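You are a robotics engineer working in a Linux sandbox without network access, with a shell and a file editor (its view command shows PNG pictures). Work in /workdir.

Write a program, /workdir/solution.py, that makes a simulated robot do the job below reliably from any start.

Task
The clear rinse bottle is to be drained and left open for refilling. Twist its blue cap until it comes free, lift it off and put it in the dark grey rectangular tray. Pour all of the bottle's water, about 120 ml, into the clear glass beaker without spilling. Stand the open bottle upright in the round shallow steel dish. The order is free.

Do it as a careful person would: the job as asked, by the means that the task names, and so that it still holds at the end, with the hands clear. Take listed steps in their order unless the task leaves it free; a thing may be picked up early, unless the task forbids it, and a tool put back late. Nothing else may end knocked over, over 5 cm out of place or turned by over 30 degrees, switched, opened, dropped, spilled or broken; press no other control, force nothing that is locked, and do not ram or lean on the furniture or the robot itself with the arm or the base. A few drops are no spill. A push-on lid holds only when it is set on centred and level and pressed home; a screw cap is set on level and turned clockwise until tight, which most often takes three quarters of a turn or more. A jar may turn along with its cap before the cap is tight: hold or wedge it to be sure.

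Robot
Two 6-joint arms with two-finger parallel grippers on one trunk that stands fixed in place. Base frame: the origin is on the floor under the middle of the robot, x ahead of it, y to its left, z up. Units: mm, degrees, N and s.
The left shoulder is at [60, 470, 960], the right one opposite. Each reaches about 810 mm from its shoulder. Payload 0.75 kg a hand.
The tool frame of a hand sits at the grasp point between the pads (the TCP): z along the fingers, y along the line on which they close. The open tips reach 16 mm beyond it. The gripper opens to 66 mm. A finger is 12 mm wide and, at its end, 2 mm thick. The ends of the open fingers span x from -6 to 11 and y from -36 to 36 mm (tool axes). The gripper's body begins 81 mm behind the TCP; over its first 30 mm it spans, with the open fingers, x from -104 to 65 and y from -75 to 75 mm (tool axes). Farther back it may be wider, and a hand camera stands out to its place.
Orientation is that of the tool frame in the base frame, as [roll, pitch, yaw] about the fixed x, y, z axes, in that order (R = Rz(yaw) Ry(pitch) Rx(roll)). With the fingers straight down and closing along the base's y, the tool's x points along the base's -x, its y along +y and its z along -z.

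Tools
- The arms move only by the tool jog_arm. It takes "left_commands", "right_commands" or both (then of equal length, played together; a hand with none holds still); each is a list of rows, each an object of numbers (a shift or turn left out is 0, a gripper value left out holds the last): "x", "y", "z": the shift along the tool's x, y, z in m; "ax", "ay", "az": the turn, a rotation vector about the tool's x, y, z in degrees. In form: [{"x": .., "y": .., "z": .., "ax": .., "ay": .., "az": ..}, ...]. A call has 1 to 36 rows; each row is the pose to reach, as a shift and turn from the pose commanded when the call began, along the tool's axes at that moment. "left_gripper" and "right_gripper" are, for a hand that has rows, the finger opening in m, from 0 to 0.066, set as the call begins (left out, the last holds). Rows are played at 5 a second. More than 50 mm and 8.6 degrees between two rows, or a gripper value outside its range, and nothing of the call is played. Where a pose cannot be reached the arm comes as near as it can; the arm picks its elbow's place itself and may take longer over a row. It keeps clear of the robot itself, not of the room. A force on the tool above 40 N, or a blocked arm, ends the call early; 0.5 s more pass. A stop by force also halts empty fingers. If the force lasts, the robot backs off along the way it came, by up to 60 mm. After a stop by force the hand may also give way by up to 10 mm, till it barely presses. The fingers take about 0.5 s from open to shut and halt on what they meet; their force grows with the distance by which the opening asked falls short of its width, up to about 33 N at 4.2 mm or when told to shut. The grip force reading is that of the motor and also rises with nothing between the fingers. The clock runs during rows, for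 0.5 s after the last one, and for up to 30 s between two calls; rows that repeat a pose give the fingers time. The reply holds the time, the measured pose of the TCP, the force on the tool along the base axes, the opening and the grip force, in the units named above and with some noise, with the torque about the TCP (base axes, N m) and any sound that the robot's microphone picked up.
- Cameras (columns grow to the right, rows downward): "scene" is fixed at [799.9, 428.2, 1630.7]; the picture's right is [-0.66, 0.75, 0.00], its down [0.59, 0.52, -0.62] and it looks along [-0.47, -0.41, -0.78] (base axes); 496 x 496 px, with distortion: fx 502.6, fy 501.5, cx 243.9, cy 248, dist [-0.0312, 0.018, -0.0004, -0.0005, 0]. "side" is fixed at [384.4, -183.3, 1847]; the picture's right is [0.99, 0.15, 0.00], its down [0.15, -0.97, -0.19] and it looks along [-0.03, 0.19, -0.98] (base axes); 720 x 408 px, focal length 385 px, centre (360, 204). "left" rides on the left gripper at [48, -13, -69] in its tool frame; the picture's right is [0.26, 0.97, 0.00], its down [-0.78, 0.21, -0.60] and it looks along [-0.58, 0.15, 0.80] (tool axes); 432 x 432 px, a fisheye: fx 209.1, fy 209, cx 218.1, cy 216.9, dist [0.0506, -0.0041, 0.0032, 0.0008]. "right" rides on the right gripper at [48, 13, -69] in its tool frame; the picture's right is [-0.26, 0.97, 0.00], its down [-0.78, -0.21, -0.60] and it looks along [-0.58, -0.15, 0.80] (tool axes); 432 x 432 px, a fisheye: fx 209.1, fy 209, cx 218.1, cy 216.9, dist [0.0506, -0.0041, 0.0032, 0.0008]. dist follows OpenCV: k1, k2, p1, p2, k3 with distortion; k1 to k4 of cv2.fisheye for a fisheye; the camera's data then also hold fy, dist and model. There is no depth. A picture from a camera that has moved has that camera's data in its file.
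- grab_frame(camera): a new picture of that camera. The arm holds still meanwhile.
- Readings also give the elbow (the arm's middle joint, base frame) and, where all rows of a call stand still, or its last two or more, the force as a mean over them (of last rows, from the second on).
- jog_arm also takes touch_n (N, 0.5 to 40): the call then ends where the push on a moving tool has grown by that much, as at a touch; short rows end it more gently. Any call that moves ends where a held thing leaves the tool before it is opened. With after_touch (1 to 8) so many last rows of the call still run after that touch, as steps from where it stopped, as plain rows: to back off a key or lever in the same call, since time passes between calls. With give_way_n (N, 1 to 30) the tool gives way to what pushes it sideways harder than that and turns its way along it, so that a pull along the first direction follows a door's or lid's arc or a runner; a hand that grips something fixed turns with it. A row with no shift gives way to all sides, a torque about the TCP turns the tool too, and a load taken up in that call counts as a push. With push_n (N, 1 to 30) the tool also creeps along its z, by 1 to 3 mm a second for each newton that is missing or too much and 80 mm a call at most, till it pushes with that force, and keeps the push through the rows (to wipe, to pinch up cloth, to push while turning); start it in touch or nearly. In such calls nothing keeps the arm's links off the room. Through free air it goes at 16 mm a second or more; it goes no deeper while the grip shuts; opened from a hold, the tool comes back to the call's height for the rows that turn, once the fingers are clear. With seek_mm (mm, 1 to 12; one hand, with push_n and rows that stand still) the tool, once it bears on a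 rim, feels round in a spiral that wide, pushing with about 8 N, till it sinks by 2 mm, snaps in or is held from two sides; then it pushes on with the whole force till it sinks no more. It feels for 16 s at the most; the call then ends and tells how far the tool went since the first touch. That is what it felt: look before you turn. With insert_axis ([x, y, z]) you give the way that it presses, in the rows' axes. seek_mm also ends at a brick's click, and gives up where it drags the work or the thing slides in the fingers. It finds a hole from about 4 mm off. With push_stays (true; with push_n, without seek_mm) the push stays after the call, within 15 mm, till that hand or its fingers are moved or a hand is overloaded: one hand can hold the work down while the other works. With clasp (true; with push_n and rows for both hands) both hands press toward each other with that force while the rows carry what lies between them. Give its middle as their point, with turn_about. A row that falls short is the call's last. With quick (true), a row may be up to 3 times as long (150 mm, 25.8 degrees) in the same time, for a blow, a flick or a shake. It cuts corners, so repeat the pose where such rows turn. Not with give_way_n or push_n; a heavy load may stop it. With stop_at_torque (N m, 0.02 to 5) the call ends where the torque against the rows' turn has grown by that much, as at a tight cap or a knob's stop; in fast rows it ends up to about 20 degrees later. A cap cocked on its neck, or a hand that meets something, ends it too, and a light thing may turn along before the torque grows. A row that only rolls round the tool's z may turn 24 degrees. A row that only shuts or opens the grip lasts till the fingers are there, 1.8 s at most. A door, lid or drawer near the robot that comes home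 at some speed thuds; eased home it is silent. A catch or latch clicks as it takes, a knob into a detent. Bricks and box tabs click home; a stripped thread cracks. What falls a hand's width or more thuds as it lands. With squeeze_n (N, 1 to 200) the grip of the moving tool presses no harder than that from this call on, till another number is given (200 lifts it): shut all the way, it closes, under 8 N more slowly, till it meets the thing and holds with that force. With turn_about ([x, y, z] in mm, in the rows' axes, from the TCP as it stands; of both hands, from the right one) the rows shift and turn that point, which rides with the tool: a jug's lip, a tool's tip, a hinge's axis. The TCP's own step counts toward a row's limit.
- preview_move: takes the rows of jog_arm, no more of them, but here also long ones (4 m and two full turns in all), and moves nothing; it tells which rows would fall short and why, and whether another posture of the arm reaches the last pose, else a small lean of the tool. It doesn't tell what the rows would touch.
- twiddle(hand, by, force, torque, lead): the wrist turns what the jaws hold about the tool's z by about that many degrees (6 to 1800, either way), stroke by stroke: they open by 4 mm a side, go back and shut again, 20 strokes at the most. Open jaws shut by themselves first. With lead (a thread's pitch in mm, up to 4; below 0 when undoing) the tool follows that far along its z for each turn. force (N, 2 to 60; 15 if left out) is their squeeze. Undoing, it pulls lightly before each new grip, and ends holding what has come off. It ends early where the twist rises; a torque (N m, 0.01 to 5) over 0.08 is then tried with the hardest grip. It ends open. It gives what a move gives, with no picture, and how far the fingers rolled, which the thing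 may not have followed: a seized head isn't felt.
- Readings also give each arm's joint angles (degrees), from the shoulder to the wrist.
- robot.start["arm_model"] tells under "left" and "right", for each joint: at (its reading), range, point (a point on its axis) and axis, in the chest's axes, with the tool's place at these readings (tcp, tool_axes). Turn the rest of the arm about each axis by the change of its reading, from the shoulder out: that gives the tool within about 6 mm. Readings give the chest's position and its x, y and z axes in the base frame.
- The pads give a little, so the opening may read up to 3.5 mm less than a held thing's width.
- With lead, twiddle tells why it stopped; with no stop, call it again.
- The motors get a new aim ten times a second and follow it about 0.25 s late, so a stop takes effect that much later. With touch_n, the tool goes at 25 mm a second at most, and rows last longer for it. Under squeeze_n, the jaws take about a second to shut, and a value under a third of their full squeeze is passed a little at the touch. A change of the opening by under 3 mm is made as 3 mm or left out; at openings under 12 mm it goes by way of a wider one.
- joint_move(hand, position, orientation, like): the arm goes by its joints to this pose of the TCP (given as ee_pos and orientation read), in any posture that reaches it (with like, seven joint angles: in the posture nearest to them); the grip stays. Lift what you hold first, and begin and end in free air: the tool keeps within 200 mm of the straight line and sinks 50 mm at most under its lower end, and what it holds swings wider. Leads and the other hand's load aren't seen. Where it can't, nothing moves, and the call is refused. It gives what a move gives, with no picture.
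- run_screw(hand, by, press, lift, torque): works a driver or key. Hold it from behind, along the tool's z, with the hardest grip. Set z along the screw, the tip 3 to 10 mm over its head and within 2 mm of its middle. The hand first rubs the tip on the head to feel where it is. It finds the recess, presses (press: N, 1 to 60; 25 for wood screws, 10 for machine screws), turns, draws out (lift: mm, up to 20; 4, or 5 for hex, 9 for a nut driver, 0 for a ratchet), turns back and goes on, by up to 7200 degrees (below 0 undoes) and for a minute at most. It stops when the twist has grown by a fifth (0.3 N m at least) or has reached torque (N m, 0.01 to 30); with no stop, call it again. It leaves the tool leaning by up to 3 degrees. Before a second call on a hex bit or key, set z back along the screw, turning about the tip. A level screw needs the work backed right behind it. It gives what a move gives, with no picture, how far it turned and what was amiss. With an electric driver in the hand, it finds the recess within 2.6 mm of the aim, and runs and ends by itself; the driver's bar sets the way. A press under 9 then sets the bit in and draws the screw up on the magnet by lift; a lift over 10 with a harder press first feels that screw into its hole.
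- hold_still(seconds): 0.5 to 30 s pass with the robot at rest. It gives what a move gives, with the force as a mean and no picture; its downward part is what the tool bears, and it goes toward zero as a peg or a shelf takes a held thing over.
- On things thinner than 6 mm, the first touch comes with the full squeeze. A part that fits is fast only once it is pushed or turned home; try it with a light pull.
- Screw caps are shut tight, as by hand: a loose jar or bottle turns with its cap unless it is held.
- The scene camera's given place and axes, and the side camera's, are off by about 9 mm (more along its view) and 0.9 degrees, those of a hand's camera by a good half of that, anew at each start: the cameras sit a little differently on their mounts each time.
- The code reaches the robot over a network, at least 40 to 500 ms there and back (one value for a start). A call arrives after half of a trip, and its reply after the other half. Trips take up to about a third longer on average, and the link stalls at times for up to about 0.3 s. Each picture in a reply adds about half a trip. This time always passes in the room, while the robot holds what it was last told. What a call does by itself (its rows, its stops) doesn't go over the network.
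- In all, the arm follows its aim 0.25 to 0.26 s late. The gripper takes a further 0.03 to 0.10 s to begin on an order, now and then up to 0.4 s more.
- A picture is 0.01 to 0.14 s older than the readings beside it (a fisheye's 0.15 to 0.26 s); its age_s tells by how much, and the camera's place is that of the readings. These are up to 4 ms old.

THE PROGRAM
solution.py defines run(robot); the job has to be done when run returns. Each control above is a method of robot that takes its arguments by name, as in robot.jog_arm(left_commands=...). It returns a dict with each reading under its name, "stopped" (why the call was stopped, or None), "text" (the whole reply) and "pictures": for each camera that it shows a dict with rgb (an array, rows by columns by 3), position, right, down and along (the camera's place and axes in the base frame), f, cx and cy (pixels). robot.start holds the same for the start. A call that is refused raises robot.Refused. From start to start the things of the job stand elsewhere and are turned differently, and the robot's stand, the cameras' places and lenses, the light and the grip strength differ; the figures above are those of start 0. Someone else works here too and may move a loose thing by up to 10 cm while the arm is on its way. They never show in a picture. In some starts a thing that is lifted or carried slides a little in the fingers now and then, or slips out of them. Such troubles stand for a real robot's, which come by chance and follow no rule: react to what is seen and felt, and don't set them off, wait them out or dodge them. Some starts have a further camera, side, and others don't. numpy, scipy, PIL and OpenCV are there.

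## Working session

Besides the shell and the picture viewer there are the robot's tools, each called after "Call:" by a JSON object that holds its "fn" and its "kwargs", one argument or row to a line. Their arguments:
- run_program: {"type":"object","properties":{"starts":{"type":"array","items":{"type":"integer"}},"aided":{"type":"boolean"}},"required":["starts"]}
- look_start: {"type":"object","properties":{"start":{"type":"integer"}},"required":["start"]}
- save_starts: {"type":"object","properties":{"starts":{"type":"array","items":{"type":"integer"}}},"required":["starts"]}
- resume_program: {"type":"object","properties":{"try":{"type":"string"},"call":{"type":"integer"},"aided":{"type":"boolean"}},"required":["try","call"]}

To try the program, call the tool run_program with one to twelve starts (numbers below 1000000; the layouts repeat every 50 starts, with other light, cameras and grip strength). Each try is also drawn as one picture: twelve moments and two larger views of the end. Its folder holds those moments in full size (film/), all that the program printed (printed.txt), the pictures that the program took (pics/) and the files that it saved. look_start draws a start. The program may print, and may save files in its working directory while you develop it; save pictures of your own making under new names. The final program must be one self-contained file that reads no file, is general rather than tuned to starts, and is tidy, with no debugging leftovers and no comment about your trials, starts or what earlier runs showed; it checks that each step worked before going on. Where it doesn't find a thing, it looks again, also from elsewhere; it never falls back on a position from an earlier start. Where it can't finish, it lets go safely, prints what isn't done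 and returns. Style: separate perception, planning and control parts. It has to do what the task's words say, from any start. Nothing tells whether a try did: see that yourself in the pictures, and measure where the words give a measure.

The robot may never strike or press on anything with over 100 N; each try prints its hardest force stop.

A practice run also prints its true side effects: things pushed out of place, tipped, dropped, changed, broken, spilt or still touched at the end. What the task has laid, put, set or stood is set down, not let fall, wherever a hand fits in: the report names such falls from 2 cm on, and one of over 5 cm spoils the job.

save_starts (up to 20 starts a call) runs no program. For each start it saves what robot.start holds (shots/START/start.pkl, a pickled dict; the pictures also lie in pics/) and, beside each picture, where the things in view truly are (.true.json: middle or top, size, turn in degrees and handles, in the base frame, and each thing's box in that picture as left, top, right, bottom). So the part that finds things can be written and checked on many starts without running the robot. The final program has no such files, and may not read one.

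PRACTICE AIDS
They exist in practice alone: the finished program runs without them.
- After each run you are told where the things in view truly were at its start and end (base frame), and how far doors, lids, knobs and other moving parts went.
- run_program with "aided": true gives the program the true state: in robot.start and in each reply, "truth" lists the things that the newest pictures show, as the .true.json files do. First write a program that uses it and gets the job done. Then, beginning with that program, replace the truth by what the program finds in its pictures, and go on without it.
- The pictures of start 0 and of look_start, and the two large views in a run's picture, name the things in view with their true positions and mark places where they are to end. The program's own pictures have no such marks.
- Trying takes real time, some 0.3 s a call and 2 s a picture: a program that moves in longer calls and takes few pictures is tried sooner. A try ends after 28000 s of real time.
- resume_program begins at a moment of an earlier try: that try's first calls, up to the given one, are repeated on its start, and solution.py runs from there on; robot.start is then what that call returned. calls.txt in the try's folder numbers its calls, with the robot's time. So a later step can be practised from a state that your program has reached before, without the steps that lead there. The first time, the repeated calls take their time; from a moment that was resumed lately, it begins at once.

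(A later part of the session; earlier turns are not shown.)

Call:
{"fn": "run_program", "kwargs": {
  "starts": [14,18,19,20,21,22,24,25,26,27,28,29],
  "aided": true
}}

```text
start 14: the program ran to its end; ended at 351 s after 156 calls; force stops 0; side effects: none; picture: runs/024_start14/film.png
truly, at the start (base frame, mm): lab bottle middle [513.0, 10.0, 848.0], turned 14.0 degrees; cap middle [513.0, 10.0, 909.0], turned 14.0 degrees; cap tray top [369.0, -324.0, 784.0], turned -121.0 degrees; lab beaker middle [426.0, -129.0, 827.0], turned 98.0 degrees; nut dish top [400.0, 331.0, 794.0], turned 70.0 degrees; cap tray middle [369.0, -324.0, 792.0], turned -121.0 degrees; steel parts dish middle [400.0, 331.0, 801.0], turned 70.0 degrees; nut driver middle [580.0, -250.0, 795.0], turned -82.0 degrees; right bench drawer middle [429.0, -250.0, 673.0], slid to 0.0 (shut 0.0, open 340.0); index card middle [610.0, -30.0, 781.0], turned -87.0 degrees
truly, at the end (base frame, mm): lab bottle middle [400.0, 326.0, 862.0], turned 17.0 degrees; cap middle [371.0, -325.0, 797.0], turned -4.0 degrees; cap tray top [369.0, -324.0, 784.0], turned -121.0 degrees; lab beaker middle [412.0, -108.0, 827.0], turned 105.0 degrees; nut dish top [400.0, 331.0, 794.0], turned 70.0 degrees; steel parts dish middle [400.0, 331.0, 801.0], turned 70.0 degrees; cap tray middle [369.0, -324.0, 792.0], turned -121.0 degrees; suspension bush middle [600.0, 360.0, 800.0], turned -90.0 degrees; suspension bush middle [600.0, 425.0, 800.0], turned -90.0 degrees; felt wiping block middle [590.0, 240.0, 789.0], turned -80.0 degrees; suspension bush middle [600.0, 490.0, 800.0], turned -90.0 degrees; nut driver middle [580.0, -250.0, 795.0], turned -82.0 degrees; left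 bench drawer middle [429.0, 350.0, 673.0], slid to 0.0 (shut 0.0, open 340.0); scan button middle [610.0, -545.0, 819.0], slid to -0.0 (shut 0.0, open 3.0); barcode scanner middle [610.0, -519.0, 798.0], turned -90.0 degrees; right bench drawer middle [429.0, -250.0, 673.0], slid to 0.0 (shut 0.0, open 340.0)
truly, parts that move: right bench drawer slides from 0 (shut) to 340 (open) mm: 0 at the start, 0 to 0 on the way, 0 at the end; scan button slides from 0 (shut) to 3 (open) mm: -0 at the start, -0 to -0 on the way, -0 at the end; left bench drawer slides from 0 (shut) to 340 (open) mm: 0 at the start, 0 to 0 on the way, 0 at the end
Done: the cap is in the tray, the water in the beaker and the open bottle in the dish.

start 18: the program ran to its end; ended at 318 s after 147 calls; force stops 0; side effects: none; picture: runs/024_start18/film.png
truly, at the start (base frame, mm): lab bottle middle [418.0, -39.0, 848.0], turned 136.0 degrees; cap middle [418.0, -39.0, 909.0], turned 136.0 degrees; cap tray top [468.0, -445.0, 784.0], turned -111.0 degrees; lab beaker middle [407.0, -163.0, 827.0], turned 52.0 degrees; nut dish top [389.0, 114.0, 794.0], turned 92.0 degrees; steel parts dish middle [389.0, 114.0, 801.0], turned 92.0 degrees; cap tray middle [468.0, -445.0, 792.0], turned -111.0 degrees; nut driver middle [630.0, -300.0, 795.0], turned -82.0 degrees; right bench drawer middle [479.0, -300.0, 673.0], slid to 0.0 (shut 0.0, open 340.0)
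truly, at the end (base frame, mm): lab bottle middle [395.0, 120.0, 862.0], turned 145.0 degrees; cap middle [469.0, -443.0, 797.0], turned 105.0 degrees; cap tray top [468.0, -445.0, 784.0], turned -111.0 degrees; lab beaker middle [389.0, -130.0, 827.0], turned 57.0 degrees; nut dish top [389.0, 114.0, 794.0], turned 92.0 degrees; steel parts dish middle [389.0, 114.0, 801.0], turned 92.0 degrees; cap tray middle [468.0, -445.0, 792.0], turned -111.0 degrees; nut driver middle [630.0, -300.0, 795.0], turned -82.0 degrees; felt wiping block middle [640.0, 190.0, 789.0], turned -80.0 degrees; suspension bush middle [650.0, 310.0, 800.0], turned -90.0 degrees; left bench drawer middle [479.0, 300.0, 673.0], slid to 0.0 (shut 0.0, open 340.0); right bench drawer middle [479.0, -300.0, 673.0], slid to 0.0 (shut 0.0, open 340.0); suspension bush middle [650.0, 375.0, 800.0], turned -90.0 degrees
truly, parts that move: right bench drawer slides from 0 (shut) to 340 (open) mm: 0 at the start, 0 to 0 on the way, 0 at the end; left bench drawer slides from 0 (shut) to 340 (open) mm: 0 at the start, 0 to 0 on the way, 0 at the end; scan button slides from 0 (shut) to 3 (open) mm: -0 at the start, -0 to -0 on the way, -0 at the end; parts scale tare button slides from 0 (shut) to 2 (open) mm: -0 at the start, -0 to -0 on the way, -0 at the end
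Done: the cap is in the tray, the water in the beaker and the open bottle in the dish.

start 19: the program ran to its end; ended at 317 s after 147 calls; force stops 0; side effects: none; picture: runs/024_start19/film.png
truly, at the start (base frame, mm): lab bottle middle [392.0, 138.0, 848.0], turned -62.0 degrees; cap middle [392.0, 138.0, 909.0], turned -62.0 degrees; cap tray top [391.0, -351.0, 784.0], turned -20.0 degrees; lab beaker middle [505.0, -9.0, 827.0], turned 179.0 degrees; nut dish top [366.0, 329.0, 794.0], turned 95.0 degrees; steel parts dish middle [366.0, 329.0, 801.0], turned 95.0 degrees; cap tray middle [391.0, -351.0, 792.0], turned -20.0 degrees; nut driver middle [580.0, -250.0, 795.0], turned -82.0 degrees; index card middle [610.0, -30.0, 781.0], turned -87.0 degrees
truly, at the end (base frame, mm): lab bottle middle [374.0, 313.0, 862.0], turned -82.0 degrees; cap middle [389.0, -351.0, 797.0], turned -88.0 degrees; cap tray top [391.0, -351.0, 784.0], turned -20.0 degrees; lab beaker middle [505.0, -8.0, 827.0], turned 177.0 degrees; nut dish top [366.0, 329.0, 794.0], turned 95.0 degrees; steel parts dish middle [366.0, 329.0, 801.0], turned 95.0 degrees; cap tray middle [391.0, -351.0, 792.0], turned -20.0 degrees; suspension bush middle [600.0, 360.0, 800.0], turned -90.0 degrees; nut driver middle [580.0, -250.0, 795.0], turned -82.0 degrees; suspension bush middle [600.0, 425.0, 800.0], turned -90.0 degrees; felt wiping block middle [590.0, 240.0, 789.0], turned -80.0 degrees; left bench drawer middle [429.0, 350.0, 673.0], slid to 0.0 (shut 0.0, open 340.0); scan button middle [610.0, -545.0, 819.0], slid to -0.0 (shut 0.0, open 3.0); barcode scanner middle [610.0, -520.0, 798.0], turned -90.0 degrees; torch middle [710.0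, -250.0, 802.0], turned -96.0 degrees; right bench drawer middle [429.0, -250.0, 673.0], slid to 0.0 (shut 0.0, open 340.0)
truly, parts that move: scan button slides from 0 (shut) to 3 (open) mm: -0 at the start, -0 to -0 on the way, -0 at the end; right bench drawer slides from 0 (shut) to 340 (open) mm: 0 at the start, 0 to 0 on the way, 0 at the end; left bench drawer slides from 0 (shut) to 340 (open) mm: 0 at the start, 0 to 0 on the way, 0 at the end
take_bottle: the left arm was stopped in row 9 (left hand): the held thing left the tool
Done: the cap is in the tray, the water in the beaker and the open bottle in the dish.

start 20: the program ran to its end; ended at 302 s after 129 calls; force stops 0; side effects: none; picture: runs/024_start20/film.png
truly, at the start (base frame, mm): lab bottle middle [435.0, 129.0, 848.0], turned -166.0 degrees; cap middle [435.0, 129.0, 909.0], turned -166.0 degrees; cap tray top [376.0, -315.0, 784.0], turned -82.0 degrees; lab beaker middle [445.0, -4.0, 827.0], turned 17.0 degrees; nut dish top [354.0, 326.0, 794.0], turned 88.0 degrees; steel parts dish middle [354.0, 326.0, 801.0], turned 88.0 degrees; cap tray middle [376.0, -315.0, 792.0], turned -82.0 degrees; felt wiping block middle [590.0, 240.0, 789.0], turned -80.0 degrees; index card middle [610.0, -30.0, 781.0], turned -87.0 degrees
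truly, at the end (base frame, mm): lab bottle middle [346.0, 322.0, 862.0], turned 169.0 degrees; cap middle [375.0, -314.0, 797.0], turned 174.0 degrees; cap tray top [376.0, -315.0, 784.0], turned -82.0 degrees; lab beaker middle [445.0, -4.0, 827.0], turned 17.0 degrees; nut dish top [354.0, 326.0, 794.0], turned 88.0 degrees; steel parts dish middle [354.0, 326.0, 801.0], turned 88.0 degrees; cap tray middle [376.0, -315.0, 792.0], turned -82.0 degrees; suspension bush middle [600.0, 360.0, 800.0], turned -90.0 degrees; nut driver middle [580.0, -250.0, 795.0], turned -82.0 degrees; felt wiping block middle [590.0, 240.0, 789.0], turned -80.0 degrees; suspension bush middle [600.0, 425.0, 800.0], turned -90.0 degrees; left bench drawer middle [429.0, 350.0, 673.0], slid to 0.0 (shut 0.0, open 340.0); suspension bush middle [600.0, 490.0, 800.0], turned -90.0 degrees; scan button middle [610.0, -545.0, 819.0], slid to -0.0 (shut 0.0, open 3.0); barcode scanner middle [610.0, -520.0, 798.0], turned -90.0 degrees; right bench drawer middle [429.0, -250.0, 673.0], slid to 0.0 (shut 0.0, open 340.0)
truly, parts that move: scan button slides from 0 (shut) to 3 (open) mm: -0 at the start, -0 to -0 on the way, -0 at the end; right bench drawer slides from 0 (shut) to 340 (open) mm: 0 at the start, 0 to 0 on the way, 0 at the end; left bench drawer slides from 0 (shut) to 340 (open) mm: 0 at the start, 0 to 0 on the way, 0 at the end; parts scale tare button slides from 0 (shut) to 2 (open) mm: -0 at the start, -0 to -0 on the way, -0 at the end
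Done: the cap is in the tray, the water in the beaker and the open bottle in the dish.

start 21: the program ran to its end; ended at 212 s after 139 calls; force stops 0; side effects: water jug tipped; picture: runs/024_start21/film.png
truly, at the start (base frame, mm): lab bottle middle [431.0, 61.0, 848.0], turned 107.0 degrees; cap middle [431.0, 61.0, 909.0], turned 107.0 degrees; cap tray top [355.0, -370.0, 784.0], turned -104.0 degrees; lab beaker middle [448.0, -75.0, 827.0], turned 135.0 degrees; nut dish top [428.0, 342.0, 794.0], turned 178.0 degrees; steel parts dish middle [428.0, 342.0, 801.0], turned 178.0 degrees; cap tray middle [355.0, -370.0, 792.0], turned -104.0 degrees
truly, at the end (base frame, mm): lab bottle middle [393.0, -26.0, 815.0], turned 162.0 degrees; cap middle [374.0, -83.0, 815.0], turned 162.0 degrees; cap tray top [355.0, -370.0, 784.0], turned -104.0 degrees; lab beaker middle [452.0, -86.0, 827.0], turned 141.0 degrees; nut dish top [428.0, 342.0, 794.0], turned 178.0 degrees; steel parts dish middle [428.0, 342.0, 801.0], turned 178.0 degrees; cap tray middle [355.0, -370.0, 792.0], turned -104.0 degrees; suspension bush middle [600.0, 360.0, 800.0], turned -90.0 degrees; felt wiping block middle [590.0, 240.0, 789.0], turned -80.0 degrees; nut driver middle [580.0, -250.0, 795.0], turned -82.0 degrees; suspension bush middle [600.0, 425.0, 800.0], turned -90.0 degrees; suspension bush middle [600.0, 490.0, 800.0], turned -90.0 degrees; scan button middle [610.0, -545.0, 819.0], slid to -0.0 (shut 0.0, open 3.0); barcode scanner middle [610.0, -520.0, 798.0], turned -90.0 degrees; left bench drawer middle [429.0, 350.0, 673.0], slid to 0.0 (shut 0.0, open 340.0); right bench drawer middle [429.0, -250.0, 673.0], slid to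 0.0 (shut 0.0, open 340.0)
truly, parts that move: scan button slides from 0 (shut) to 3 (open) mm: -0 at the start, -0 to -0 on the way, -0 at the end; right bench drawer slides from 0 (shut) to 340 (open) mm: 0 at the start, 0 to 0 on the way, 0 at the end; left bench drawer slides from 0 (shut) to 340 (open) mm: 0 at the start, 0 to 0 on the way, 0 at the end; parts scale tare button slides from 0 (shut) to 2 (open) mm: -0 at the start, -0 to -0 on the way, -0 at the end; press lever turns from 0 (shut) to 110 (open) degrees: -0 at the start, -0 to -0 on the way, -0 at the end; press ram slides from 0 (shut) to 58 (open) mm: -0 at the start, -0 to -0 on the way, -0 at the end
take_bottle: the left arm was stopped in row 7 (left hand): the held thing left the tool
take_bottle: the left arm was stopped in row 12 (left hand): the held thing left the tool
take_bottle: the capped bottle was not found
take_bottle: the capped bottle was not found
take_bottle: the capped bottle was not found
Not done: put the cap in the tray; pour the water into the beaker; stand the open bottle i

start 22: the program ran to its end; ended at 351 s after 168 calls; force stops 0; side effects: none; picture: runs/024_start22/film.png
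truly, at the start (base frame, mm): lab bottle middle [527.0, 49.0, 848.0], turned 4.0 degrees; cap middle [527.0, 49.0, 909.0], turned 4.0 degrees; cap tray top [431.0, -202.0, 784.0], turned 154.0 degrees; lab beaker middle [515.0, -38.0, 827.0], turned -90.0 degrees; nut dish top [518.0, 458.0, 794.0], turned 79.0 degrees; cap tray middle [431.0, -202.0, 792.0], turned 154.0 degrees
truly, at the end (base frame, mm): lab bottle middle [519.0, 461.0, 862.0], turned 98.0 degrees; cap middle [431.0, -200.0, 797.0], turned 42.0 degrees; cap tray top [431.0, -202.0, 784.0], turned 154.0 degrees; lab beaker middle [515.0, -38.0, 827.0], turned -90.0 degrees; nut dish top [518.0, 458.0, 794.0], turned 79.0 degrees; steel parts dish middle [518.0, 458.0, 801.0], turned 79.0 degrees; suspension bush middle [650.0, 475.0, 800.0], turned -90.0 degrees; suspension bush middle [650.0, 410.0, 800.0], turned -90.0 degrees; suspension bush middle [650.0, 540.0, 800.0], turned -90.0 degrees; cap tray middle [431.0, -202.0, 792.0], turned 154.0 degrees; felt wiping block middle [640.0, 290.0, 789.0], turned -80.0 degrees; left bench drawer middle [479.0, 400.0, 673.0], slid to 0.0 (shut 0.0, open 340.0); press lever middle [822.0, 655.0, 1139.0], turned to -0.0 degrees (shut 0.0, open 110.0); nut driver middle [630.0, -200.0, 795.0], turned -82.0 degrees; parts scale tare button middle [794.0, 405.0, 799.0], slid to -0.0 (shut 0.0, open 2.0); press ram middle [810.0, 700.0, 985.0], slid to -0.0 (shut 0.0, open 58.0)
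truly, parts that move: right bench drawer slides from 0 (shut) to 340 (open) mm: 0 at the start, 0 to 0 on the way, 0 at the end; left bench drawer slides from 0 (shut) to 340 (open) mm: 0 at the start, 0 to 0 on the way, 0 at the end; scan button slides from 0 (shut) to 3 (open) mm: -0 at the start, -0 to -0 on the way, -0 at the end; parts scale tare button slides from 0 (shut) to 2 (open) mm: -0 at the start, -0 to -0 on the way, -0 at the end; press ram slides from 0 (shut) to 58 (open) mm: -0 at the start, -0 to -0 on the way, -0 at the end; press lever turns from 0 (shut) to 110 (open) degrees: -0 at the start, -0 to -0 on the way, -0 at the end
survey: the dish was not found
Done: the cap is in the tray, the water in the beaker and the open bottle in the dish.

start 24: the program ran to its end; ended at 296 s after 128 calls; force stops 0; side effects: none; picture: runs/024_start24/film.png
truly, at the start (base frame, mm): lab bottle middle [338.0, 136.0, 848.0], turned -39.0 degrees; cap middle [338.0, 136.0, 909.0], turned -39.0 degrees; cap tray top [434.0, -255.0, 784.0], turned 99.0 degrees; lab beaker middle [410.0, -25.0, 827.0], turned -45.0 degrees; nut dish top [410.0, 357.0, 794.0], turned 14.0 degrees; steel parts dish middle [410.0, 357.0, 801.0], turned 14.0 degrees; felt wiping block middle [590.0, 290.0, 789.0], turned -80.0 degrees; cap tray middle [434.0, -255.0, 792.0], turned 99.0 degrees; suspension bush middle [600.0, 410.0, 800.0], turned -90.0 degrees; nut driver middle [580.0, -200.0, 795.0], turned -82.0 degrees; index card middle [610.0, 20.0, 781.0], turned -87.0 degrees; suspension bush middle [600.0, 475.0, 800.0], turned -90.0 degrees; left bench drawer middle [429.0, 400.0, 673.0], slid to 0.0 (shut 0.0, open 340.0)
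truly, at the end (base frame, mm): lab bottle middle [413.0, 355.0, 862.0], turned -31.0 degrees; cap middle [435.0, -256.0, 797.0], turned -47.0 degrees; cap tray top [434.0, -255.0, 784.0], turned 99.0 degrees; lab beaker middle [410.0, -25.0, 827.0], turned -45.0 degrees; nut dish top [410.0, 357.0, 794.0], turned 14.0 degrees; steel parts dish middle [410.0, 357.0, 801.0], turned 14.0 degrees; cap tray middle [434.0, -255.0, 792.0], turned 99.0 degrees; suspension bush middle [600.0, 410.0, 800.0], turned -90.0 degrees; felt wiping block middle [590.0, 290.0, 789.0], turned -80.0 degrees; suspension bush middle [600.0, 475.0, 800.0], turned -90.0 degrees; suspension bush middle [600.0, 540.0, 800.0], turned -90.0 degrees; nut driver middle [580.0, -200.0, 795.0], turned -82.0 degrees; scan button middle [610.0, -495.0, 819.0], slid to -0.0 (shut 0.0, open 3.0); left bench drawer middle [429.0, 400.0, 673.0], slid to 0.0 (shut 0.0, open 340.0); barcode scanner middle [610.0, -470.0, 798.0], turned -90.0 degrees; parts scale tare button middle [744.0, 405.0, 799.0], slid to -0.0 (shut 0.0, open 2.0)
truly, parts that move: left bench drawer slides from 0 (shut) to 340 (open) mm: 0 at the start, 0 to 0 on the way, 0 at the end; scan button slides from 0 (shut) to 3 (open) mm: -0 at the start, -0 to -0 on the way, -0 at the end; right bench drawer slides from 0 (shut) to 340 (open) mm: 0 at the start, 0 to 0 on the way, 0 at the end; parts scale tare button slides from 0 (shut) to 2 (open) mm: -0 at the start, -0 to -0 on the way, -0 at the end
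Done: the cap is in the tray, the water in the beaker and the open bottle in the dish.

start 25: the program ran to its end; ended at 297 s after 129 calls; force stops 0; side effects: none; picture: runs/024_start25/film.png
truly, at the start (base frame, mm): lab bottle middle [351.0, -9.0, 848.0], turned -115.0 degrees; cap middle [351.0, -9.0, 909.0], turned -115.0 degrees; cap tray top [406.0, -317.0, 784.0], turned -94.0 degrees; lab beaker middle [510.0, -10.0, 827.0], turned -157.0 degrees; nut dish top [398.0, 392.0, 794.0], turned 61.0 degrees; cap tray middle [406.0, -317.0, 792.0], turned -94.0 degrees; nut driver middle [580.0, -250.0, 795.0], turned -82.0 degrees
truly, at the end (base frame, mm): lab bottle middle [395.0, 396.0, 862.0], turned -93.0 degrees; cap middle [408.0, -320.0, 797.0], turned -117.0 degrees; cap tray top [406.0, -317.0, 784.0], turned -94.0 degrees; lab beaker middle [510.0, -10.0, 827.0], turned -157.0 degrees; nut dish top [398.0, 392.0, 794.0], turned 61.0 degrees; steel parts dish middle [398.0, 392.0, 801.0], turned 61.0 degrees; cap tray middle [406.0, -317.0, 792.0], turned -94.0 degrees; suspension bush middle [600.0, 425.0, 800.0], turned -90.0 degrees; suspension bush middle [600.0, 360.0, 800.0], turned -90.0 degrees; suspension bush middle [600.0, 490.0, 800.0], turned -90.0 degrees; nut driver middle [580.0, -250.0, 795.0], turned -82.0 degrees; felt wiping block middle [590.0, 240.0, 789.0], turned -80.0 degrees; left bench drawer middle [429.0, 350.0, 673.0], slid to 0.0 (shut 0.0, open 340.0); scan button middle [610.0, -545.0, 819.0], slid to -0.0 (shut 0.0, open 3.0); barcode scanner middle [610.0, -520.0, 798.0], turned -90.0 degrees; torch middle [710.0, -250.0, 802.0], turned -96.0 degrees
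truly, parts that move: scan button slides from 0 (shut) to 3 (open) mm: -0 at the start, -0 to -0 on the way, -0 at the end; right bench drawer slides from 0 (shut) to 340 (open) mm: 0 at the start, 0 to 0 on the way, 0 at the end; left bench drawer slides from 0 (shut) to 340 (open) mm: 0 at the start, 0 to 0 on the way, 0 at the end
Done: the cap is in the tray, the water in the beaker and the open bottle in the dish.

start 26: the program ran to its end; ended at 283 s after 126 calls; force stops 0; side effects: none; picture: runs/024_start26/film.png
truly, at the start (base frame, mm): lab bottle middle [444.0, 13.0, 848.0], turned 69.0 degrees; cap middle [444.0, 13.0, 909.0], turned 69.0 degrees; cap tray top [369.0, -422.0, 784.0], turned -4.0 degrees; lab beaker middle [332.0, -48.0, 827.0], turned 175.0 degrees; nut dish top [354.0, 241.0, 794.0], turned -46.0 degrees; steel parts dish middle [354.0, 241.0, 801.0], turned -46.0 degrees
truly, at the end (base frame, mm): lab bottle middle [355.0, 238.0, 862.0], turned 61.0 degrees; cap middle [369.0, -421.0, 797.0], turned 38.0 degrees; cap tray top [369.0, -422.0, 784.0], turned -4.0 degrees; lab beaker middle [332.0, -48.0, 827.0], turned 175.0 degrees; nut dish top [354.0, 241.0, 794.0], turned -46.0 degrees; steel parts dish middle [354.0, 241.0, 801.0], turned -46.0 degrees; cap tray middle [369.0, -422.0, 792.0], turned -4.0 degrees; felt wiping block middle [590.0, 240.0, 789.0], turned -80.0 degrees; nut driver middle [580.0, -250.0, 795.0], turned -82.0 degrees; suspension bush middle [600.0, 360.0, 800.0], turned -90.0 degrees; suspension bush middle [600.0, 425.0, 800.0], turned -90.0 degrees; left bench drawer middle [429.0, 350.0, 673.0], slid to 0.0 (shut 0.0, open 340.0); scan button middle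 [610.0, -545.0, 819.0], slid to -0.0 (shut 0.0, open 3.0); barcode scanner middle [610.0, -519.0, 798.0], turned -90.0 degrees; suspension bush middle [600.0, 490.0, 800.0], turned -90.0 degrees; torch middle [710.0, -250.0, 802.0], turned -96.0 degrees
truly, parts that move: scan button slides from 0 (shut) to 3 (open) mm: -0 at the start, -0 to -0 on the way, -0 at the end; right bench drawer slides from 0 (shut) to 340 (open) mm: 0 at the start, 0 to 0 on the way, 0 at the end; left bench drawer slides from 0 (shut) to 340 (open) mm: 0 at the start, 0 to 0 on the way, 0 at the end
Done: the cap is in the tray, the water in the beaker and the open bottle in the dish.

start 27: the program ran to its end; ended at 408 s after 191 calls; force stops 0; side effects: none; picture: runs/024_start27/film.png
truly, at the start (base frame, mm): lab bottle middle [336.0, 153.0, 848.0], turned 123.0 degrees; cap middle [336.0, 153.0, 909.0], turned 123.0 degrees; cap tray top [322.0, -294.0, 784.0], turned 93.0 degrees; lab beaker middle [347.0, 6.0, 827.0], turned -31.0 degrees; nut dish top [399.0, 395.0, 794.0], turned 139.0 degrees; steel parts dish middle [399.0, 395.0, 801.0], turned 139.0 degrees; felt wiping block middle [590.0, 290.0, 789.0], turned -80.0 degrees; cap tray middle [322.0, -294.0, 792.0], turned 93.0 degrees; suspension bush middle [600.0, 410.0, 800.0], turned -90.0 degrees; left bench drawer middle [429.0, 400.0, 673.0], slid to 0.0 (shut 0.0, open 340.0); suspension bush middle [600.0, 475.0, 800.0], turned -90.0 degrees
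truly, at the end (base frame, mm): lab bottle middle [443.0, 155.0, 848.0], turned 131.0 degrees; cap middle [453.0, -414.0, 793.0], turned 85.0 degrees; cap tray top [322.0, -294.0, 784.0], turned 93.0 degrees; lab beaker middle [347.0, 6.0, 827.0], turned -31.0 degrees; nut dish top [399.0, 395.0, 794.0], turned 139.0 degrees; scan button middle [610.0, -495.0, 819.0], slid to -0.0 (shut 0.0, open 3.0); barcode scanner middle [610.0, -469.0, 798.0], turned -90.0 degrees; cap tray middle [322.0, -294.0, 792.0], turned 93.0 degrees; nut driver middle [580.0, -200.0, 795.0], turned -82.0 degrees; felt wiping block middle [590.0, 290.0, 789.0], turned -80.0 degrees; index card middle [610.0, 20.0, 781.0], turned -87.0 degrees; steel parts dish middle [399.0, 395.0, 801.0], turned 139.0 degrees; right bench drawer middle [429.0, -200.0, 673.0], slid to 0.0 (shut 0.0, open 340.0); torch middle [710.0, -200.0, 802.0], turned -96.0 degrees; suspension bush middle [600.0, 410.0, 800.0], turned -90.0 degrees; marking paint tin middle [780.0, 170.0, 796.0], turned -90.0 degrees
truly, parts that move: left bench drawer slides from 0 (shut) to 340 (open) mm: 0 at the start, 0 to 0 on the way, 0 at the end; scan button slides from 0 (shut) to 3 (open) mm: -0 at the start, -0 to -0 on the way, -0 at the end; parts scale tare button slides from 0 (shut) to 2 (open) mm: -0 at the start, -0 to -0 on the way, -0 at the end; right bench drawer slides from 0 (shut) to 340 (open) mm: 0 at the start, 0 to 0 on the way, 0 at the end
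stow_cap: the tray is not where it was
stow_cap: the tray is not where it was
stow_cap: the tray was not found
stow_cap: the tray was not found
stow_cap: the tray was not found
Not done: put the cap in the tray; pour the water into the beaker; stand the open bottle i

start 28: the program ran to its end; ended at 439 s after 236 calls; force stops 0; side effects: none; picture: runs/024_start28/film.png
truly, at the start (base frame, mm): lab bottle middle [355.0, 43.0, 848.0], turned -156.0 degrees; cap middle [355.0, 43.0, 909.0], turned -156.0 degrees; cap tray top [324.0, -441.0, 784.0], turned -143.0 degrees; lab beaker middle [312.0, -71.0, 827.0], turned 104.0 degrees; nut dish top [342.0, 274.0, 794.0], turned 137.0 degrees; steel parts dish middle [342.0, 274.0, 801.0], turned 137.0 degrees; nut driver middle [530.0, -300.0, 795.0], turned -82.0 degrees; cap tray middle [324.0, -441.0, 792.0], turned -143.0 degrees; index card middle [560.0, -80.0, 781.0], turned -87.0 degrees; right bench drawer middle [379.0, -300.0, 673.0], slid to 0.0 (shut 0.0, open 340.0); felt wiping block middle [540.0, 190.0, 789.0], turned -80.0 degrees
truly, at the end (base frame, mm): lab bottle middle [343.0, 278.0, 862.0], turned -164.0 degrees; cap middle [323.0, -439.0, 797.0], turned 177.0 degrees; cap tray top [330.0, -440.0, 784.0], turned -144.0 degrees; lab beaker middle [312.0, -71.0, 827.0], turned 104.0 degrees; nut dish top [342.0, 274.0, 794.0], turned 137.0 degrees; steel parts dish middle [342.0, 274.0, 801.0], turned 137.0 degrees; nut driver middle [530.0, -300.0, 795.0], turned -82.0 degrees; suspension bush middle [550.0, 310.0, 800.0], turned -90.0 degrees; cap tray middle [330.0, -440.0, 792.0], turned -144.0 degrees; suspension bush middle [550.0, 375.0,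 800.0], turned -90.0 degrees; felt wiping block middle [540.0, 190.0, 789.0], turned -80.0 degrees; suspension bush middle [550.0, 440.0, 800.0], turned -90.0 degrees; torch middle [660.0, -300.0, 802.0], turned -96.0 degrees; press lever middle [722.0, 555.0, 1139.0], turned to -0.0 degrees (shut 0.0, open 110.0); scan button middle [560.0, -595.0, 819.0], slid to -0.0 (shut 0.0, open 3.0); parts scale tare button middle [694.0, 305.0, 799.0], slid to -0.0 (shut 0.0, open 2.0)
truly, parts that move: right bench drawer slides from 0 (shut) to 340 (open) mm: 0 at the start, 0 to 0 on the way, 0 at the end; scan button slides from 0 (shut) to 3 (open) mm: -0 at the start, -0 to -0 on the way, -0 at the end; press lever turns from 0 (shut) to 110 (open) degrees: -0 at the start, -0 to -0 on the way, -0 at the end; parts scale tare button slides from 0 (shut) to 2 (open) mm: -0 at the start, -0 to -0 on the way, -0 at the end; left bench drawer slides from 0 (shut) to 340 (open) mm: 0 at the start, 0 to 0 on the way, 0 at the end; press ram slides from 0 (shut) to 58 (open) mm: -0 at the start, -0 to -0 on the way, -0 at the end
stow_cap: the cap is not seen in the tray
fetch_cap: the loose cap was not found
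fetch_cap: the loose cap was not found
Done: the cap is in the tray, the water in the beaker and the open bottle in the dish.

start 29: the program ran to its end; ended at 346 s after 154 calls; force stops 0; side effects: none; picture: runs/024_start29/film.png
truly, at the start (base frame, mm): lab bottle middle [538.0, 90.0, 848.0], turned 115.0 degrees; cap middle [538.0, 90.0, 909.0], turned 115.0 degrees; cap tray top [447.0, -365.0, 784.0], turned -179.0 degrees; lab beaker middle [513.0, -67.0, 827.0], turned 152.0 degrees; nut dish top [463.0, 277.0, 794.0], turned -55.0 degrees; emergency stop button middle [714.0, 925.0, 1060.0], slid to 0.0 (shut 0.0, open 8.0)
truly, at the end (base frame, mm): lab bottle middle [462.0, 278.0, 862.0], turned 128.0 degrees; cap middle [450.0, -367.0, 797.0], turned 80.0 degrees; cap tray top [447.0, -365.0, 784.0], turned -179.0 degrees; lab beaker middle [496.0, -46.0, 827.0], turned 157.0 degrees; nut dish top [463.0, 277.0, 794.0], turned -55.0 degrees; steel parts dish middle [463.0, 277.0, 801.0], turned -55.0 degrees; cap tray middle [447.0, -365.0, 792.0], turned -179.0 degrees; felt wiping block middle [640.0, 290.0, 789.0], turned -80.0 degrees; suspension bush middle [650.0, 410.0, 800.0], turned -90.0 degrees; suspension bush middle [650.0, 475.0, 800.0], turned -90.0 degrees; nut driver middle [630.0, -200.0, 795.0], turned -82.0 degrees; left bench drawer middle [479.0, 400.0, 673.0], slid to 0.0 (shut 0.0, open 340.0); scan button middle [660.0, -495.0, 819.0], slid to -0.0 (shut 0.0, open 3.0); suspension bush middle [650.0, 540.0, 800.0], turned -90.0 degrees; barcode scanner middle [660.0, -470.0, 798.0], turned -90.0 degrees; index card middle [660.0, 20.0, 781.0], turned -87.0 degrees
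truly, parts that move: emergency stop button slides from 0 (shut) to 8 (open) mm: 0 at the start, 0 to 0 on the way, 0 at the end; scan button slides from 0 (shut) to 3 (open) mm: -0 at the start, -0 to -0 on the way, -0 at the end; right bench drawer slides from 0 (shut) to 340 (open) mm: 0 at the start, 0 to 0 on the way, 0 at the end; left bench drawer slides from 0 (shut) to 340 (open) mm: 0 at the start, 0 to 0 on the way, 0 at the end; parts scale tare button slides from 0 (shut) to 2 (open) mm: -0 at the start, -0 to -0 on the way, -0 at the end
Done: the cap is in the tray, the water in the beaker and the open bottle in the dish.
```

```bash
cd /workdir; ls; wc -l src/*; ls runs | tail -20; cat mk.sh sm.sh lg.sh
```

```text
__pycache__
crops.py
dev
ed.py
fing.pkl
fing.py
geo.py
lg.sh
lib.py
mk.sh
mock.py
montage.py
obs.pkl
obs2.pkl
old
ov.py
pics
runs
shots
show.py
shw.py
sm.sh
solution.py
src
start0
t_ba.py
t_cal.py
t_cal2.py
t_cal3.py
t_cap.py
t_dish.py
t_lag.py
t_lag2.py
t_mask.py
t_mouth.py
t_near.py
t_obs.py
t_plan.py
t_pour.py
t_rail.py
t_scene.py
truth.py
view
z.py
z2.py
    9 src/00_head.py
  122 src/10_geom.py
  131 src/20_view.py
  245 src/30_shapes.py
  167 src/35_map.py
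  156 src/40_plan.py
  278 src/50_arm.py
   52 src/55_scout.py
  429 src/60_job.py
 1589 total
023_start12
023_start13
023_start14
023_start15
023_start16
023_start17
023_start18
023_start8
024_start14
024_start18
024_start19
024_start20
024_start21
024_start22
024_start24
024_start25
024_start26
024_start27
024_start28
024_start29
#!/bin/bash
# mk.sh dev/xN.py  -> experiment;  mk.sh -> dev build;  mk.sh final -> clean build
if [ "$1" = final ]; then cat src/*.py > solution.py
elif [ -n "$1" ]; then cat src/[0-5]*.py "$1" dev/harness.py > solution.py
else cat src/*.py dev/harness.py > solution.py; fi
python3 -m py_compile solution.py && wc -l solution.py
#!/bin/bash
# sm.sh RUNPREFIX : short summary of each try
for d in runs/$1_start*; do echo "== ${d#runs/}"; grep "${2:-PRINT\|CRASH\|END\|LIP.* tilt \(6[5-9]\|9[0-9]\|13\)\|TRUTH.*table.*table\|confirm}" $d/log.txt | grep -v "Done:\|w [0-9.]* [23]\.[0-9]$" | sed 's/  */ /g' | cut -c1-${3:-130} | head -${4:-16}; done
#!/bin/bash
# lg.sh RUN [width]
grep -v "^# \|  miss " runs/$1*/log.txt | sed 's/  */ /g' | cut -c1-${2:-200}; grep NOTE runs/$1*/log.txt | grep -v "NOTE \['stops so far[^,]*'\]" | sed 's/ p\[.*NOTE/ /' | cut -c1-250 | head -${3:-12}
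```

```bash
cd /workdir; cat src/00_head* src/10_geom* src/20_view*
```

```text
"""Open the rinse bottle, put its cap in the tray, drain it into the beaker, stand it in the dish."""
import cv2
import numpy as np
from scipy.optimize import least_squares
from scipy.spatial.transform import Rotation

UP = np.array([0.0, 0.0, 1.0])
TABLE_Z = 780.0
SHOULDER, ELBOW, WRIST, HAND_ROLL = np.eye(7)[[1, 3, 5, 6]]


# --------------------------------------------------------------------------- geometry

def unit(v):
    v = np.asarray(v, float)
    return v / np.linalg.norm(v)


def wrap(degrees):
    return (degrees + 180.0) % 360.0 - 180.0


def from_rotvec(degrees):
    return cv2.Rodrigues(np.radians(np.asarray(degrees, float)))[0]


def to_rotvec(R):
    return Rotation.from_matrix(R).as_rotvec(degrees=True)


def turn(axis, degrees):
    return from_rotvec(unit(axis) * degrees)


def angle_between(a, b):
    return np.degrees(np.arccos(np.clip(unit(a) @ unit(b), -1.0, 1.0)))


def swing_onto(a, b):
    """The smallest turn that takes direction a to direction b."""
    axis = np.cross(a, b)
    return turn(axis, angle_between(a, b)) if np.linalg.norm(axis) > 1e-9 else np.eye(3)


def bearing(v):
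    return np.degrees(np.arctan2(v[1], v[0]))


def level(heading):
    return np.array([np.cos(np.radians(heading)), np.sin(np.radians(heading)), 0.0])


def at_height(p, z):
    return np.array([p[0], p[1], z], float)


def gap(a, b):
    """Distance as seen from above."""
    return float(np.hypot(a[0] - b[0], a[1] - b[1]))


def tool_axes(heading, dip, roll=0.0):
    """Fingers along `heading` and `dip` below level; at roll 0 they close level, camera underneath."""
    flat = np.array([[0.0, 0.0, 1.0], [0.0, 1.0, 0.0], [-1.0, 0.0, 0.0]])
    return turn(UP, heading) @ turn([0, 1, 0], dip) @ flat @ turn(UP, roll)


def frame(first, second):
    """Axes of which the first lies along `first` and the second as near to `second` as it can."""
    third = unit(np.cross(first, second))
    return np.c_[unit(first), np.cross(third, unit(first)), third]


class ArmModel:
    """Kinematics of one arm in the base frame; joint angles as the robot reads them."""

    def __init__(self, model, chest):
        self.range = np.array(model["range"], float)
        points = np.array(model["point"] + [model["tcp"]], float) + chest
        axes = np.array(model["axis"], float)
        for i, angle in enumerate(model["at"]):
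            if np.linalg.norm(axes[i]) > 0.5:
                back = turn(axes[i], -angle)
                points[i + 1:] = (points[i + 1:] - points[i]) @ back.T + points[i]
                axes[i + 1:] = axes[i + 1:] @ back.T
        self.shoulder = points[1]
        self.upper = points[3] - points[1]
        self.fore = np.linalg.norm(points[5] - points[3])
        self.hand = np.linalg.norm(points[7] - points[5])
        self.sign = np.sign(axes[:, 2])
        self.crank = angle_between(self.upper, UP)

    def chain(self, q):
        """Joint axes, points on them, TCP and tool axes."""
        y, z = np.array([0.0, 1.0, 0.0]), UP
        R, p = np.eye(3), self.shoulder
        axes, points = np.zeros((7, 3)), np.zeros((7, 3))
        for j, axis, link in ((0, z * self.sign[0], 0 * z), (1, y, self.upper), (3, y, z * self.fore),
                              (4, z * self.sign[4], 0 * z), (5, y, z * self.hand), (6, z * self.sign[6], 0 * z)):
            axes[j], points[j] = R @ axis, p
            R = R @ from_rotvec(axis * q[j])
            p = p + R @ link
        return axes, points, p, R

    def forward(self, q):
        return self.chain(q)[2:]

    def torques(self, q):
        """Gravity torque on each joint (N m): of the arm's own links, and of one kilogram in the hand."""
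        axes, points, p, R = self.chain(q)

        def weight(place, last):
            return (np.cross(place - points, -UP * 0.00981) * axes).sum(1) * (np.arange(7) <= last)

        own = weight(points[[1, 3]].mean(0), 1) + weight(points[[3, 5]].mean(0), 3) + 0.9 * weight(p - 125 * R[:, 2], 6)
        return own, weight(p + R @ [30, 0, -20], 6)

    def inverse(self, p, R):
        """The postures (elbow up, either wrist) that give the pose, joint limits aside."""
        w = p - R[:, 2] * self.hand - self.shoulder
        a, b, dist = np.linalg.norm(self.upper), self.fore, np.linalg.norm(w)
        if not abs(a - b) < dist < a + b:
            return []
        bend = np.degrees(np.arccos((dist ** 2 - a ** 2 - b ** 2) / (2 * a * b)))
        lift = np.degrees(np.arccos((dist ** 2 + a ** 2 - b ** 2) / (2 * a * dist)))
        q1, q3 = angle_between(w, UP) - lift - self.crank, bend + self.crank
        W = (turn(UP, bearing(w)) @ turn([0, 1, 0], q1 + q3)).T @ R
        q4, q5, q6 = bearing(W[:, 2]), angle_between(W[:, 2], UP), bearing([-W[2, 0], W[2, 1]])
        s = self.sign
        return [np.array([s[0] * bearing(w), q1, 0, q3, s[4] * wrap(q4 + half), flip * q5, s[6] * wrap(q6 + half)])
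                for flip, half in ((1, 0), (-1, 180))]


# --------------------------------------------------------------------------- perception: pictures

FINGER_EDGES = np.array([[[8.1, 1.8, 18.2], [17.6, 22.5, -29.0]],
                         [[6.7, 0.3, 16.7], [1.8, 0.2, 16.6]],
                         [[-2.3, 0.6, 13.1], [-24.3, 6.6, -47.6]]])
FINGER_OUTLINE = np.array([[-45, 8, -85], [-24.3, 5, -47.6], [-3, -1, 18], [9.5, 0, 20], [19, 22, -27], [22, 40, -40],
                           [20, 90, -70], [-45, 90, -85]], float)


def sample(image, px):
    px = np.asarray(px, np.float32)
    flat = px.reshape(-1, px.shape[-2], 2)
    out = cv2.remap(image, flat[..., 0], flat[..., 1], cv2.INTER_LINEAR, borderMode=cv2.BORDER_CONSTANT)
    return out.reshape(px.shape[:-1] + image.shape[2:])


def normals_of(px):
    """Unit normals of a sampled curve, to the left of its way as seen in the picture."""
    t = np.gradient(px, axis=-2)
    t /= np.maximum(np.linalg.norm(t, axis=-1, keepdims=True), 1e-9)
    return np.stack([t[..., 1], -t[..., 0]], -1)


def response(before, middle, after, kind):
    """How much three values across an edge look like a rise, a fall, any step or a dark line."""
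    if kind == "line":
        return 0.75 * np.minimum(before, after) + 0.25 * np.maximum(before, after) - middle
    return {"rise": after - before, "fall": before - after, "step": np.abs(after - before)}[kind]


def snap(image, px, normal, reach, kind):
    """Shift along each normal to the strongest edge of that kind, and the edge's strength."""
    s = np.arange(-reach - 2.0, reach + 2.01, 0.5)
    v = sample(image, px[:, None] + normal[:, None] * s[:, None])
    wide = 4 if kind == "line" else 2
    s, n = s[4:-4], len(s)
    e = response(v[:, 4 - wide:n - 4 - wide], v[:, 4:-4], v[:, 4 + wide:n - 4 + wide], kind)
    k = np.argmax(e * (1 - 0.3 * (s / reach) ** 2), axis=1).clip(1, len(s) - 2)
    a, b, c = (e[np.arange(len(px)), k + i] for i in (-1, 0, 1))
    return s[k] + 0.5 * np.clip(0.5 * (a - c) / np.minimum(a - 2 * b + c, -1e-6), -1, 1), b


class View:
    """A picture with its camera's lens and pose."""

    def __init__(self, picture):
        self.rgb = picture["rgb"]
        self.origin = np.array(picture["position"], float)
        u, _, vt = np.linalg.svd(np.array([picture["right"], picture["down"], picture["along"]], float).T)
        self.axes = u @ vt
        self.focal = np.array([picture["f"], picture.get("fy", picture["f"])], float)
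        self.centre = np.array([picture["cx"], picture["cy"]], float) - 0.5
        self.dist = np.array(picture.get("dist", np.zeros(5)), float)
        self.fisheye = picture.get("model") == "fisheye"
        colour = cv2.GaussianBlur(self.rgb.astype(np.float32), (0, 0), 0.6)
        self.grey = np.log(colour.mean(2) + 15)
        self.blue = (colour[..., 2] - colour[..., :2].mean(2)) / 100
        self.valid = np.zeros(self.grey.shape, np.float32)
        self.valid[3:-3, 3:-3] = 1
        if self.fisheye:
            rows, cols = np.indices(self.grey.shape)
            self.valid[np.hypot(cols - self.centre[0], rows - self.centre[1]) > 1.15 * self.focal[0]] = 0

    def pixels(self, c):
        """Pixels of points given in the camera's own axes."""
        k = self.dist
        if self.fisheye:
            r = np.maximum(np.hypot(c[..., 0], c[..., 1]), 1e-9)
            t = np.minimum(np.arctan2(r, c[..., 2]), 1.7)
            t2 = t * t
            xy = c[..., :2] * (t * (1 + t2 * (k[0] + t2 * (k[1] + t2 * (k[2] + t2 * k[3])))) / r)[..., None]
        else:
            xy = c[..., :2] / np.maximum(c[..., 2:], 1.0)
            x, y = xy[..., 0], xy[..., 1]
            r2 = np.minimum(x * x + y * y, 2.0)
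            g = 1 + r2 * (k[0] + r2 * (k[1] + r2 * k[4]))
            xy = np.stack([x * g + 2 * k[2] * x * y + k[3] * (r2 + 2 * x * x),
                           y * g + k[2] * (r2 + 2 * y * y) + 2 * k[3] * x * y], -1)
        return xy * self.focal + self.centre

    def project(self, points):
        return self.pixels((np.asarray(points, float) - self.origin) @ self.axes)

    def sees(self, points):
        return sample(self.valid, self.project(np.atleast_2d(points))) > 0.99

    def plan(self, channel, xs, ys, z):
        """A channel of the picture laid out on a level plane, rows along x."""
        grid = np.stack(np.broadcast_arrays(xs[:, None], ys[None, :], float(z)), -1)
        px = self.project(grid)
        return sample(channel, px), sample(self.valid, px) > 0.99

    def hide(self, outline):
        """Leave out what lies behind a closed outline."""
        ring = np.concatenate([np.linspace(a, b, 8) for a, b in zip(outline, np.roll(outline, -1, 0))])
        px = np.round(self.project(ring)).astype(np.int32)
        cv2.fillPoly(self.valid, [px], 0)
        cv2.polylines(self.valid, [px], True, 0, 5)

    def hide_fingers(self, p, R, width):
        for side in (-1, 1):
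            self.hide(p + ((FINGER_OUTLINE + [0, width / 2, 0]) * [1, side, 1]) @ R.T)


def fit_mount(view, p, R, width):
    """Pose of a hand camera in its tool frame, from the edges of the fingers in its picture."""
    origin, axes = R.T @ (view.origin - p), R.T @ view.axes
    points, normals = [], []
    for side in (-1, 1):
        for (a, b), count, sign in zip(FINGER_EDGES, (16, 4, 16), (1, -1, -1)):
            edge = (np.linspace(a, b, count + 2)[1:-1] + [0, width / 2, 0]) * [1, side, 1]
            points.append(edge)
            normals.append(normals_of(view.pixels((edge - origin) @ axes)) * sign * side)
    points, normals = np.concatenate(points), np.concatenate(normals)
    span = np.arange(-16, 16.1, 1.0)
    shifts = np.stack(np.meshgrid(span, span[4:-4], span), -1).reshape(-1, 1, 3)
    px = view.pixels((points - origin - shifts) @ axes)
    score = np.clip(sample(view.grey, px + 2 * normals) - sample(view.grey, px - 2 * normals), -0.5, 0.8).mean(1)

    def drawn(v):
        return view.pixels((points - origin - v[:3]) @ from_rotvec(v[3:]) @ axes)

    v = np.r_[shifts[score.argmax(), 0], 0, 0, 0]
    for reach in (4, 2.5):
        shift, strength = snap(view.grey, drawn(v), normals, reach, "rise")
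        found, weight = drawn(v) + normals * shift[:, None], np.clip((strength - 0.15) / 0.3, 0, 1) / 0.3
        v = least_squares(lambda v: np.r_[((drawn(v) - found) * normals).sum(1) * weight, v / [6, 6, 6, .3, .3, .3]],
                          v, loss="soft_l1").x
    return origin + v[:3], from_rotvec(v[3:]) @ axes, score.max()
```

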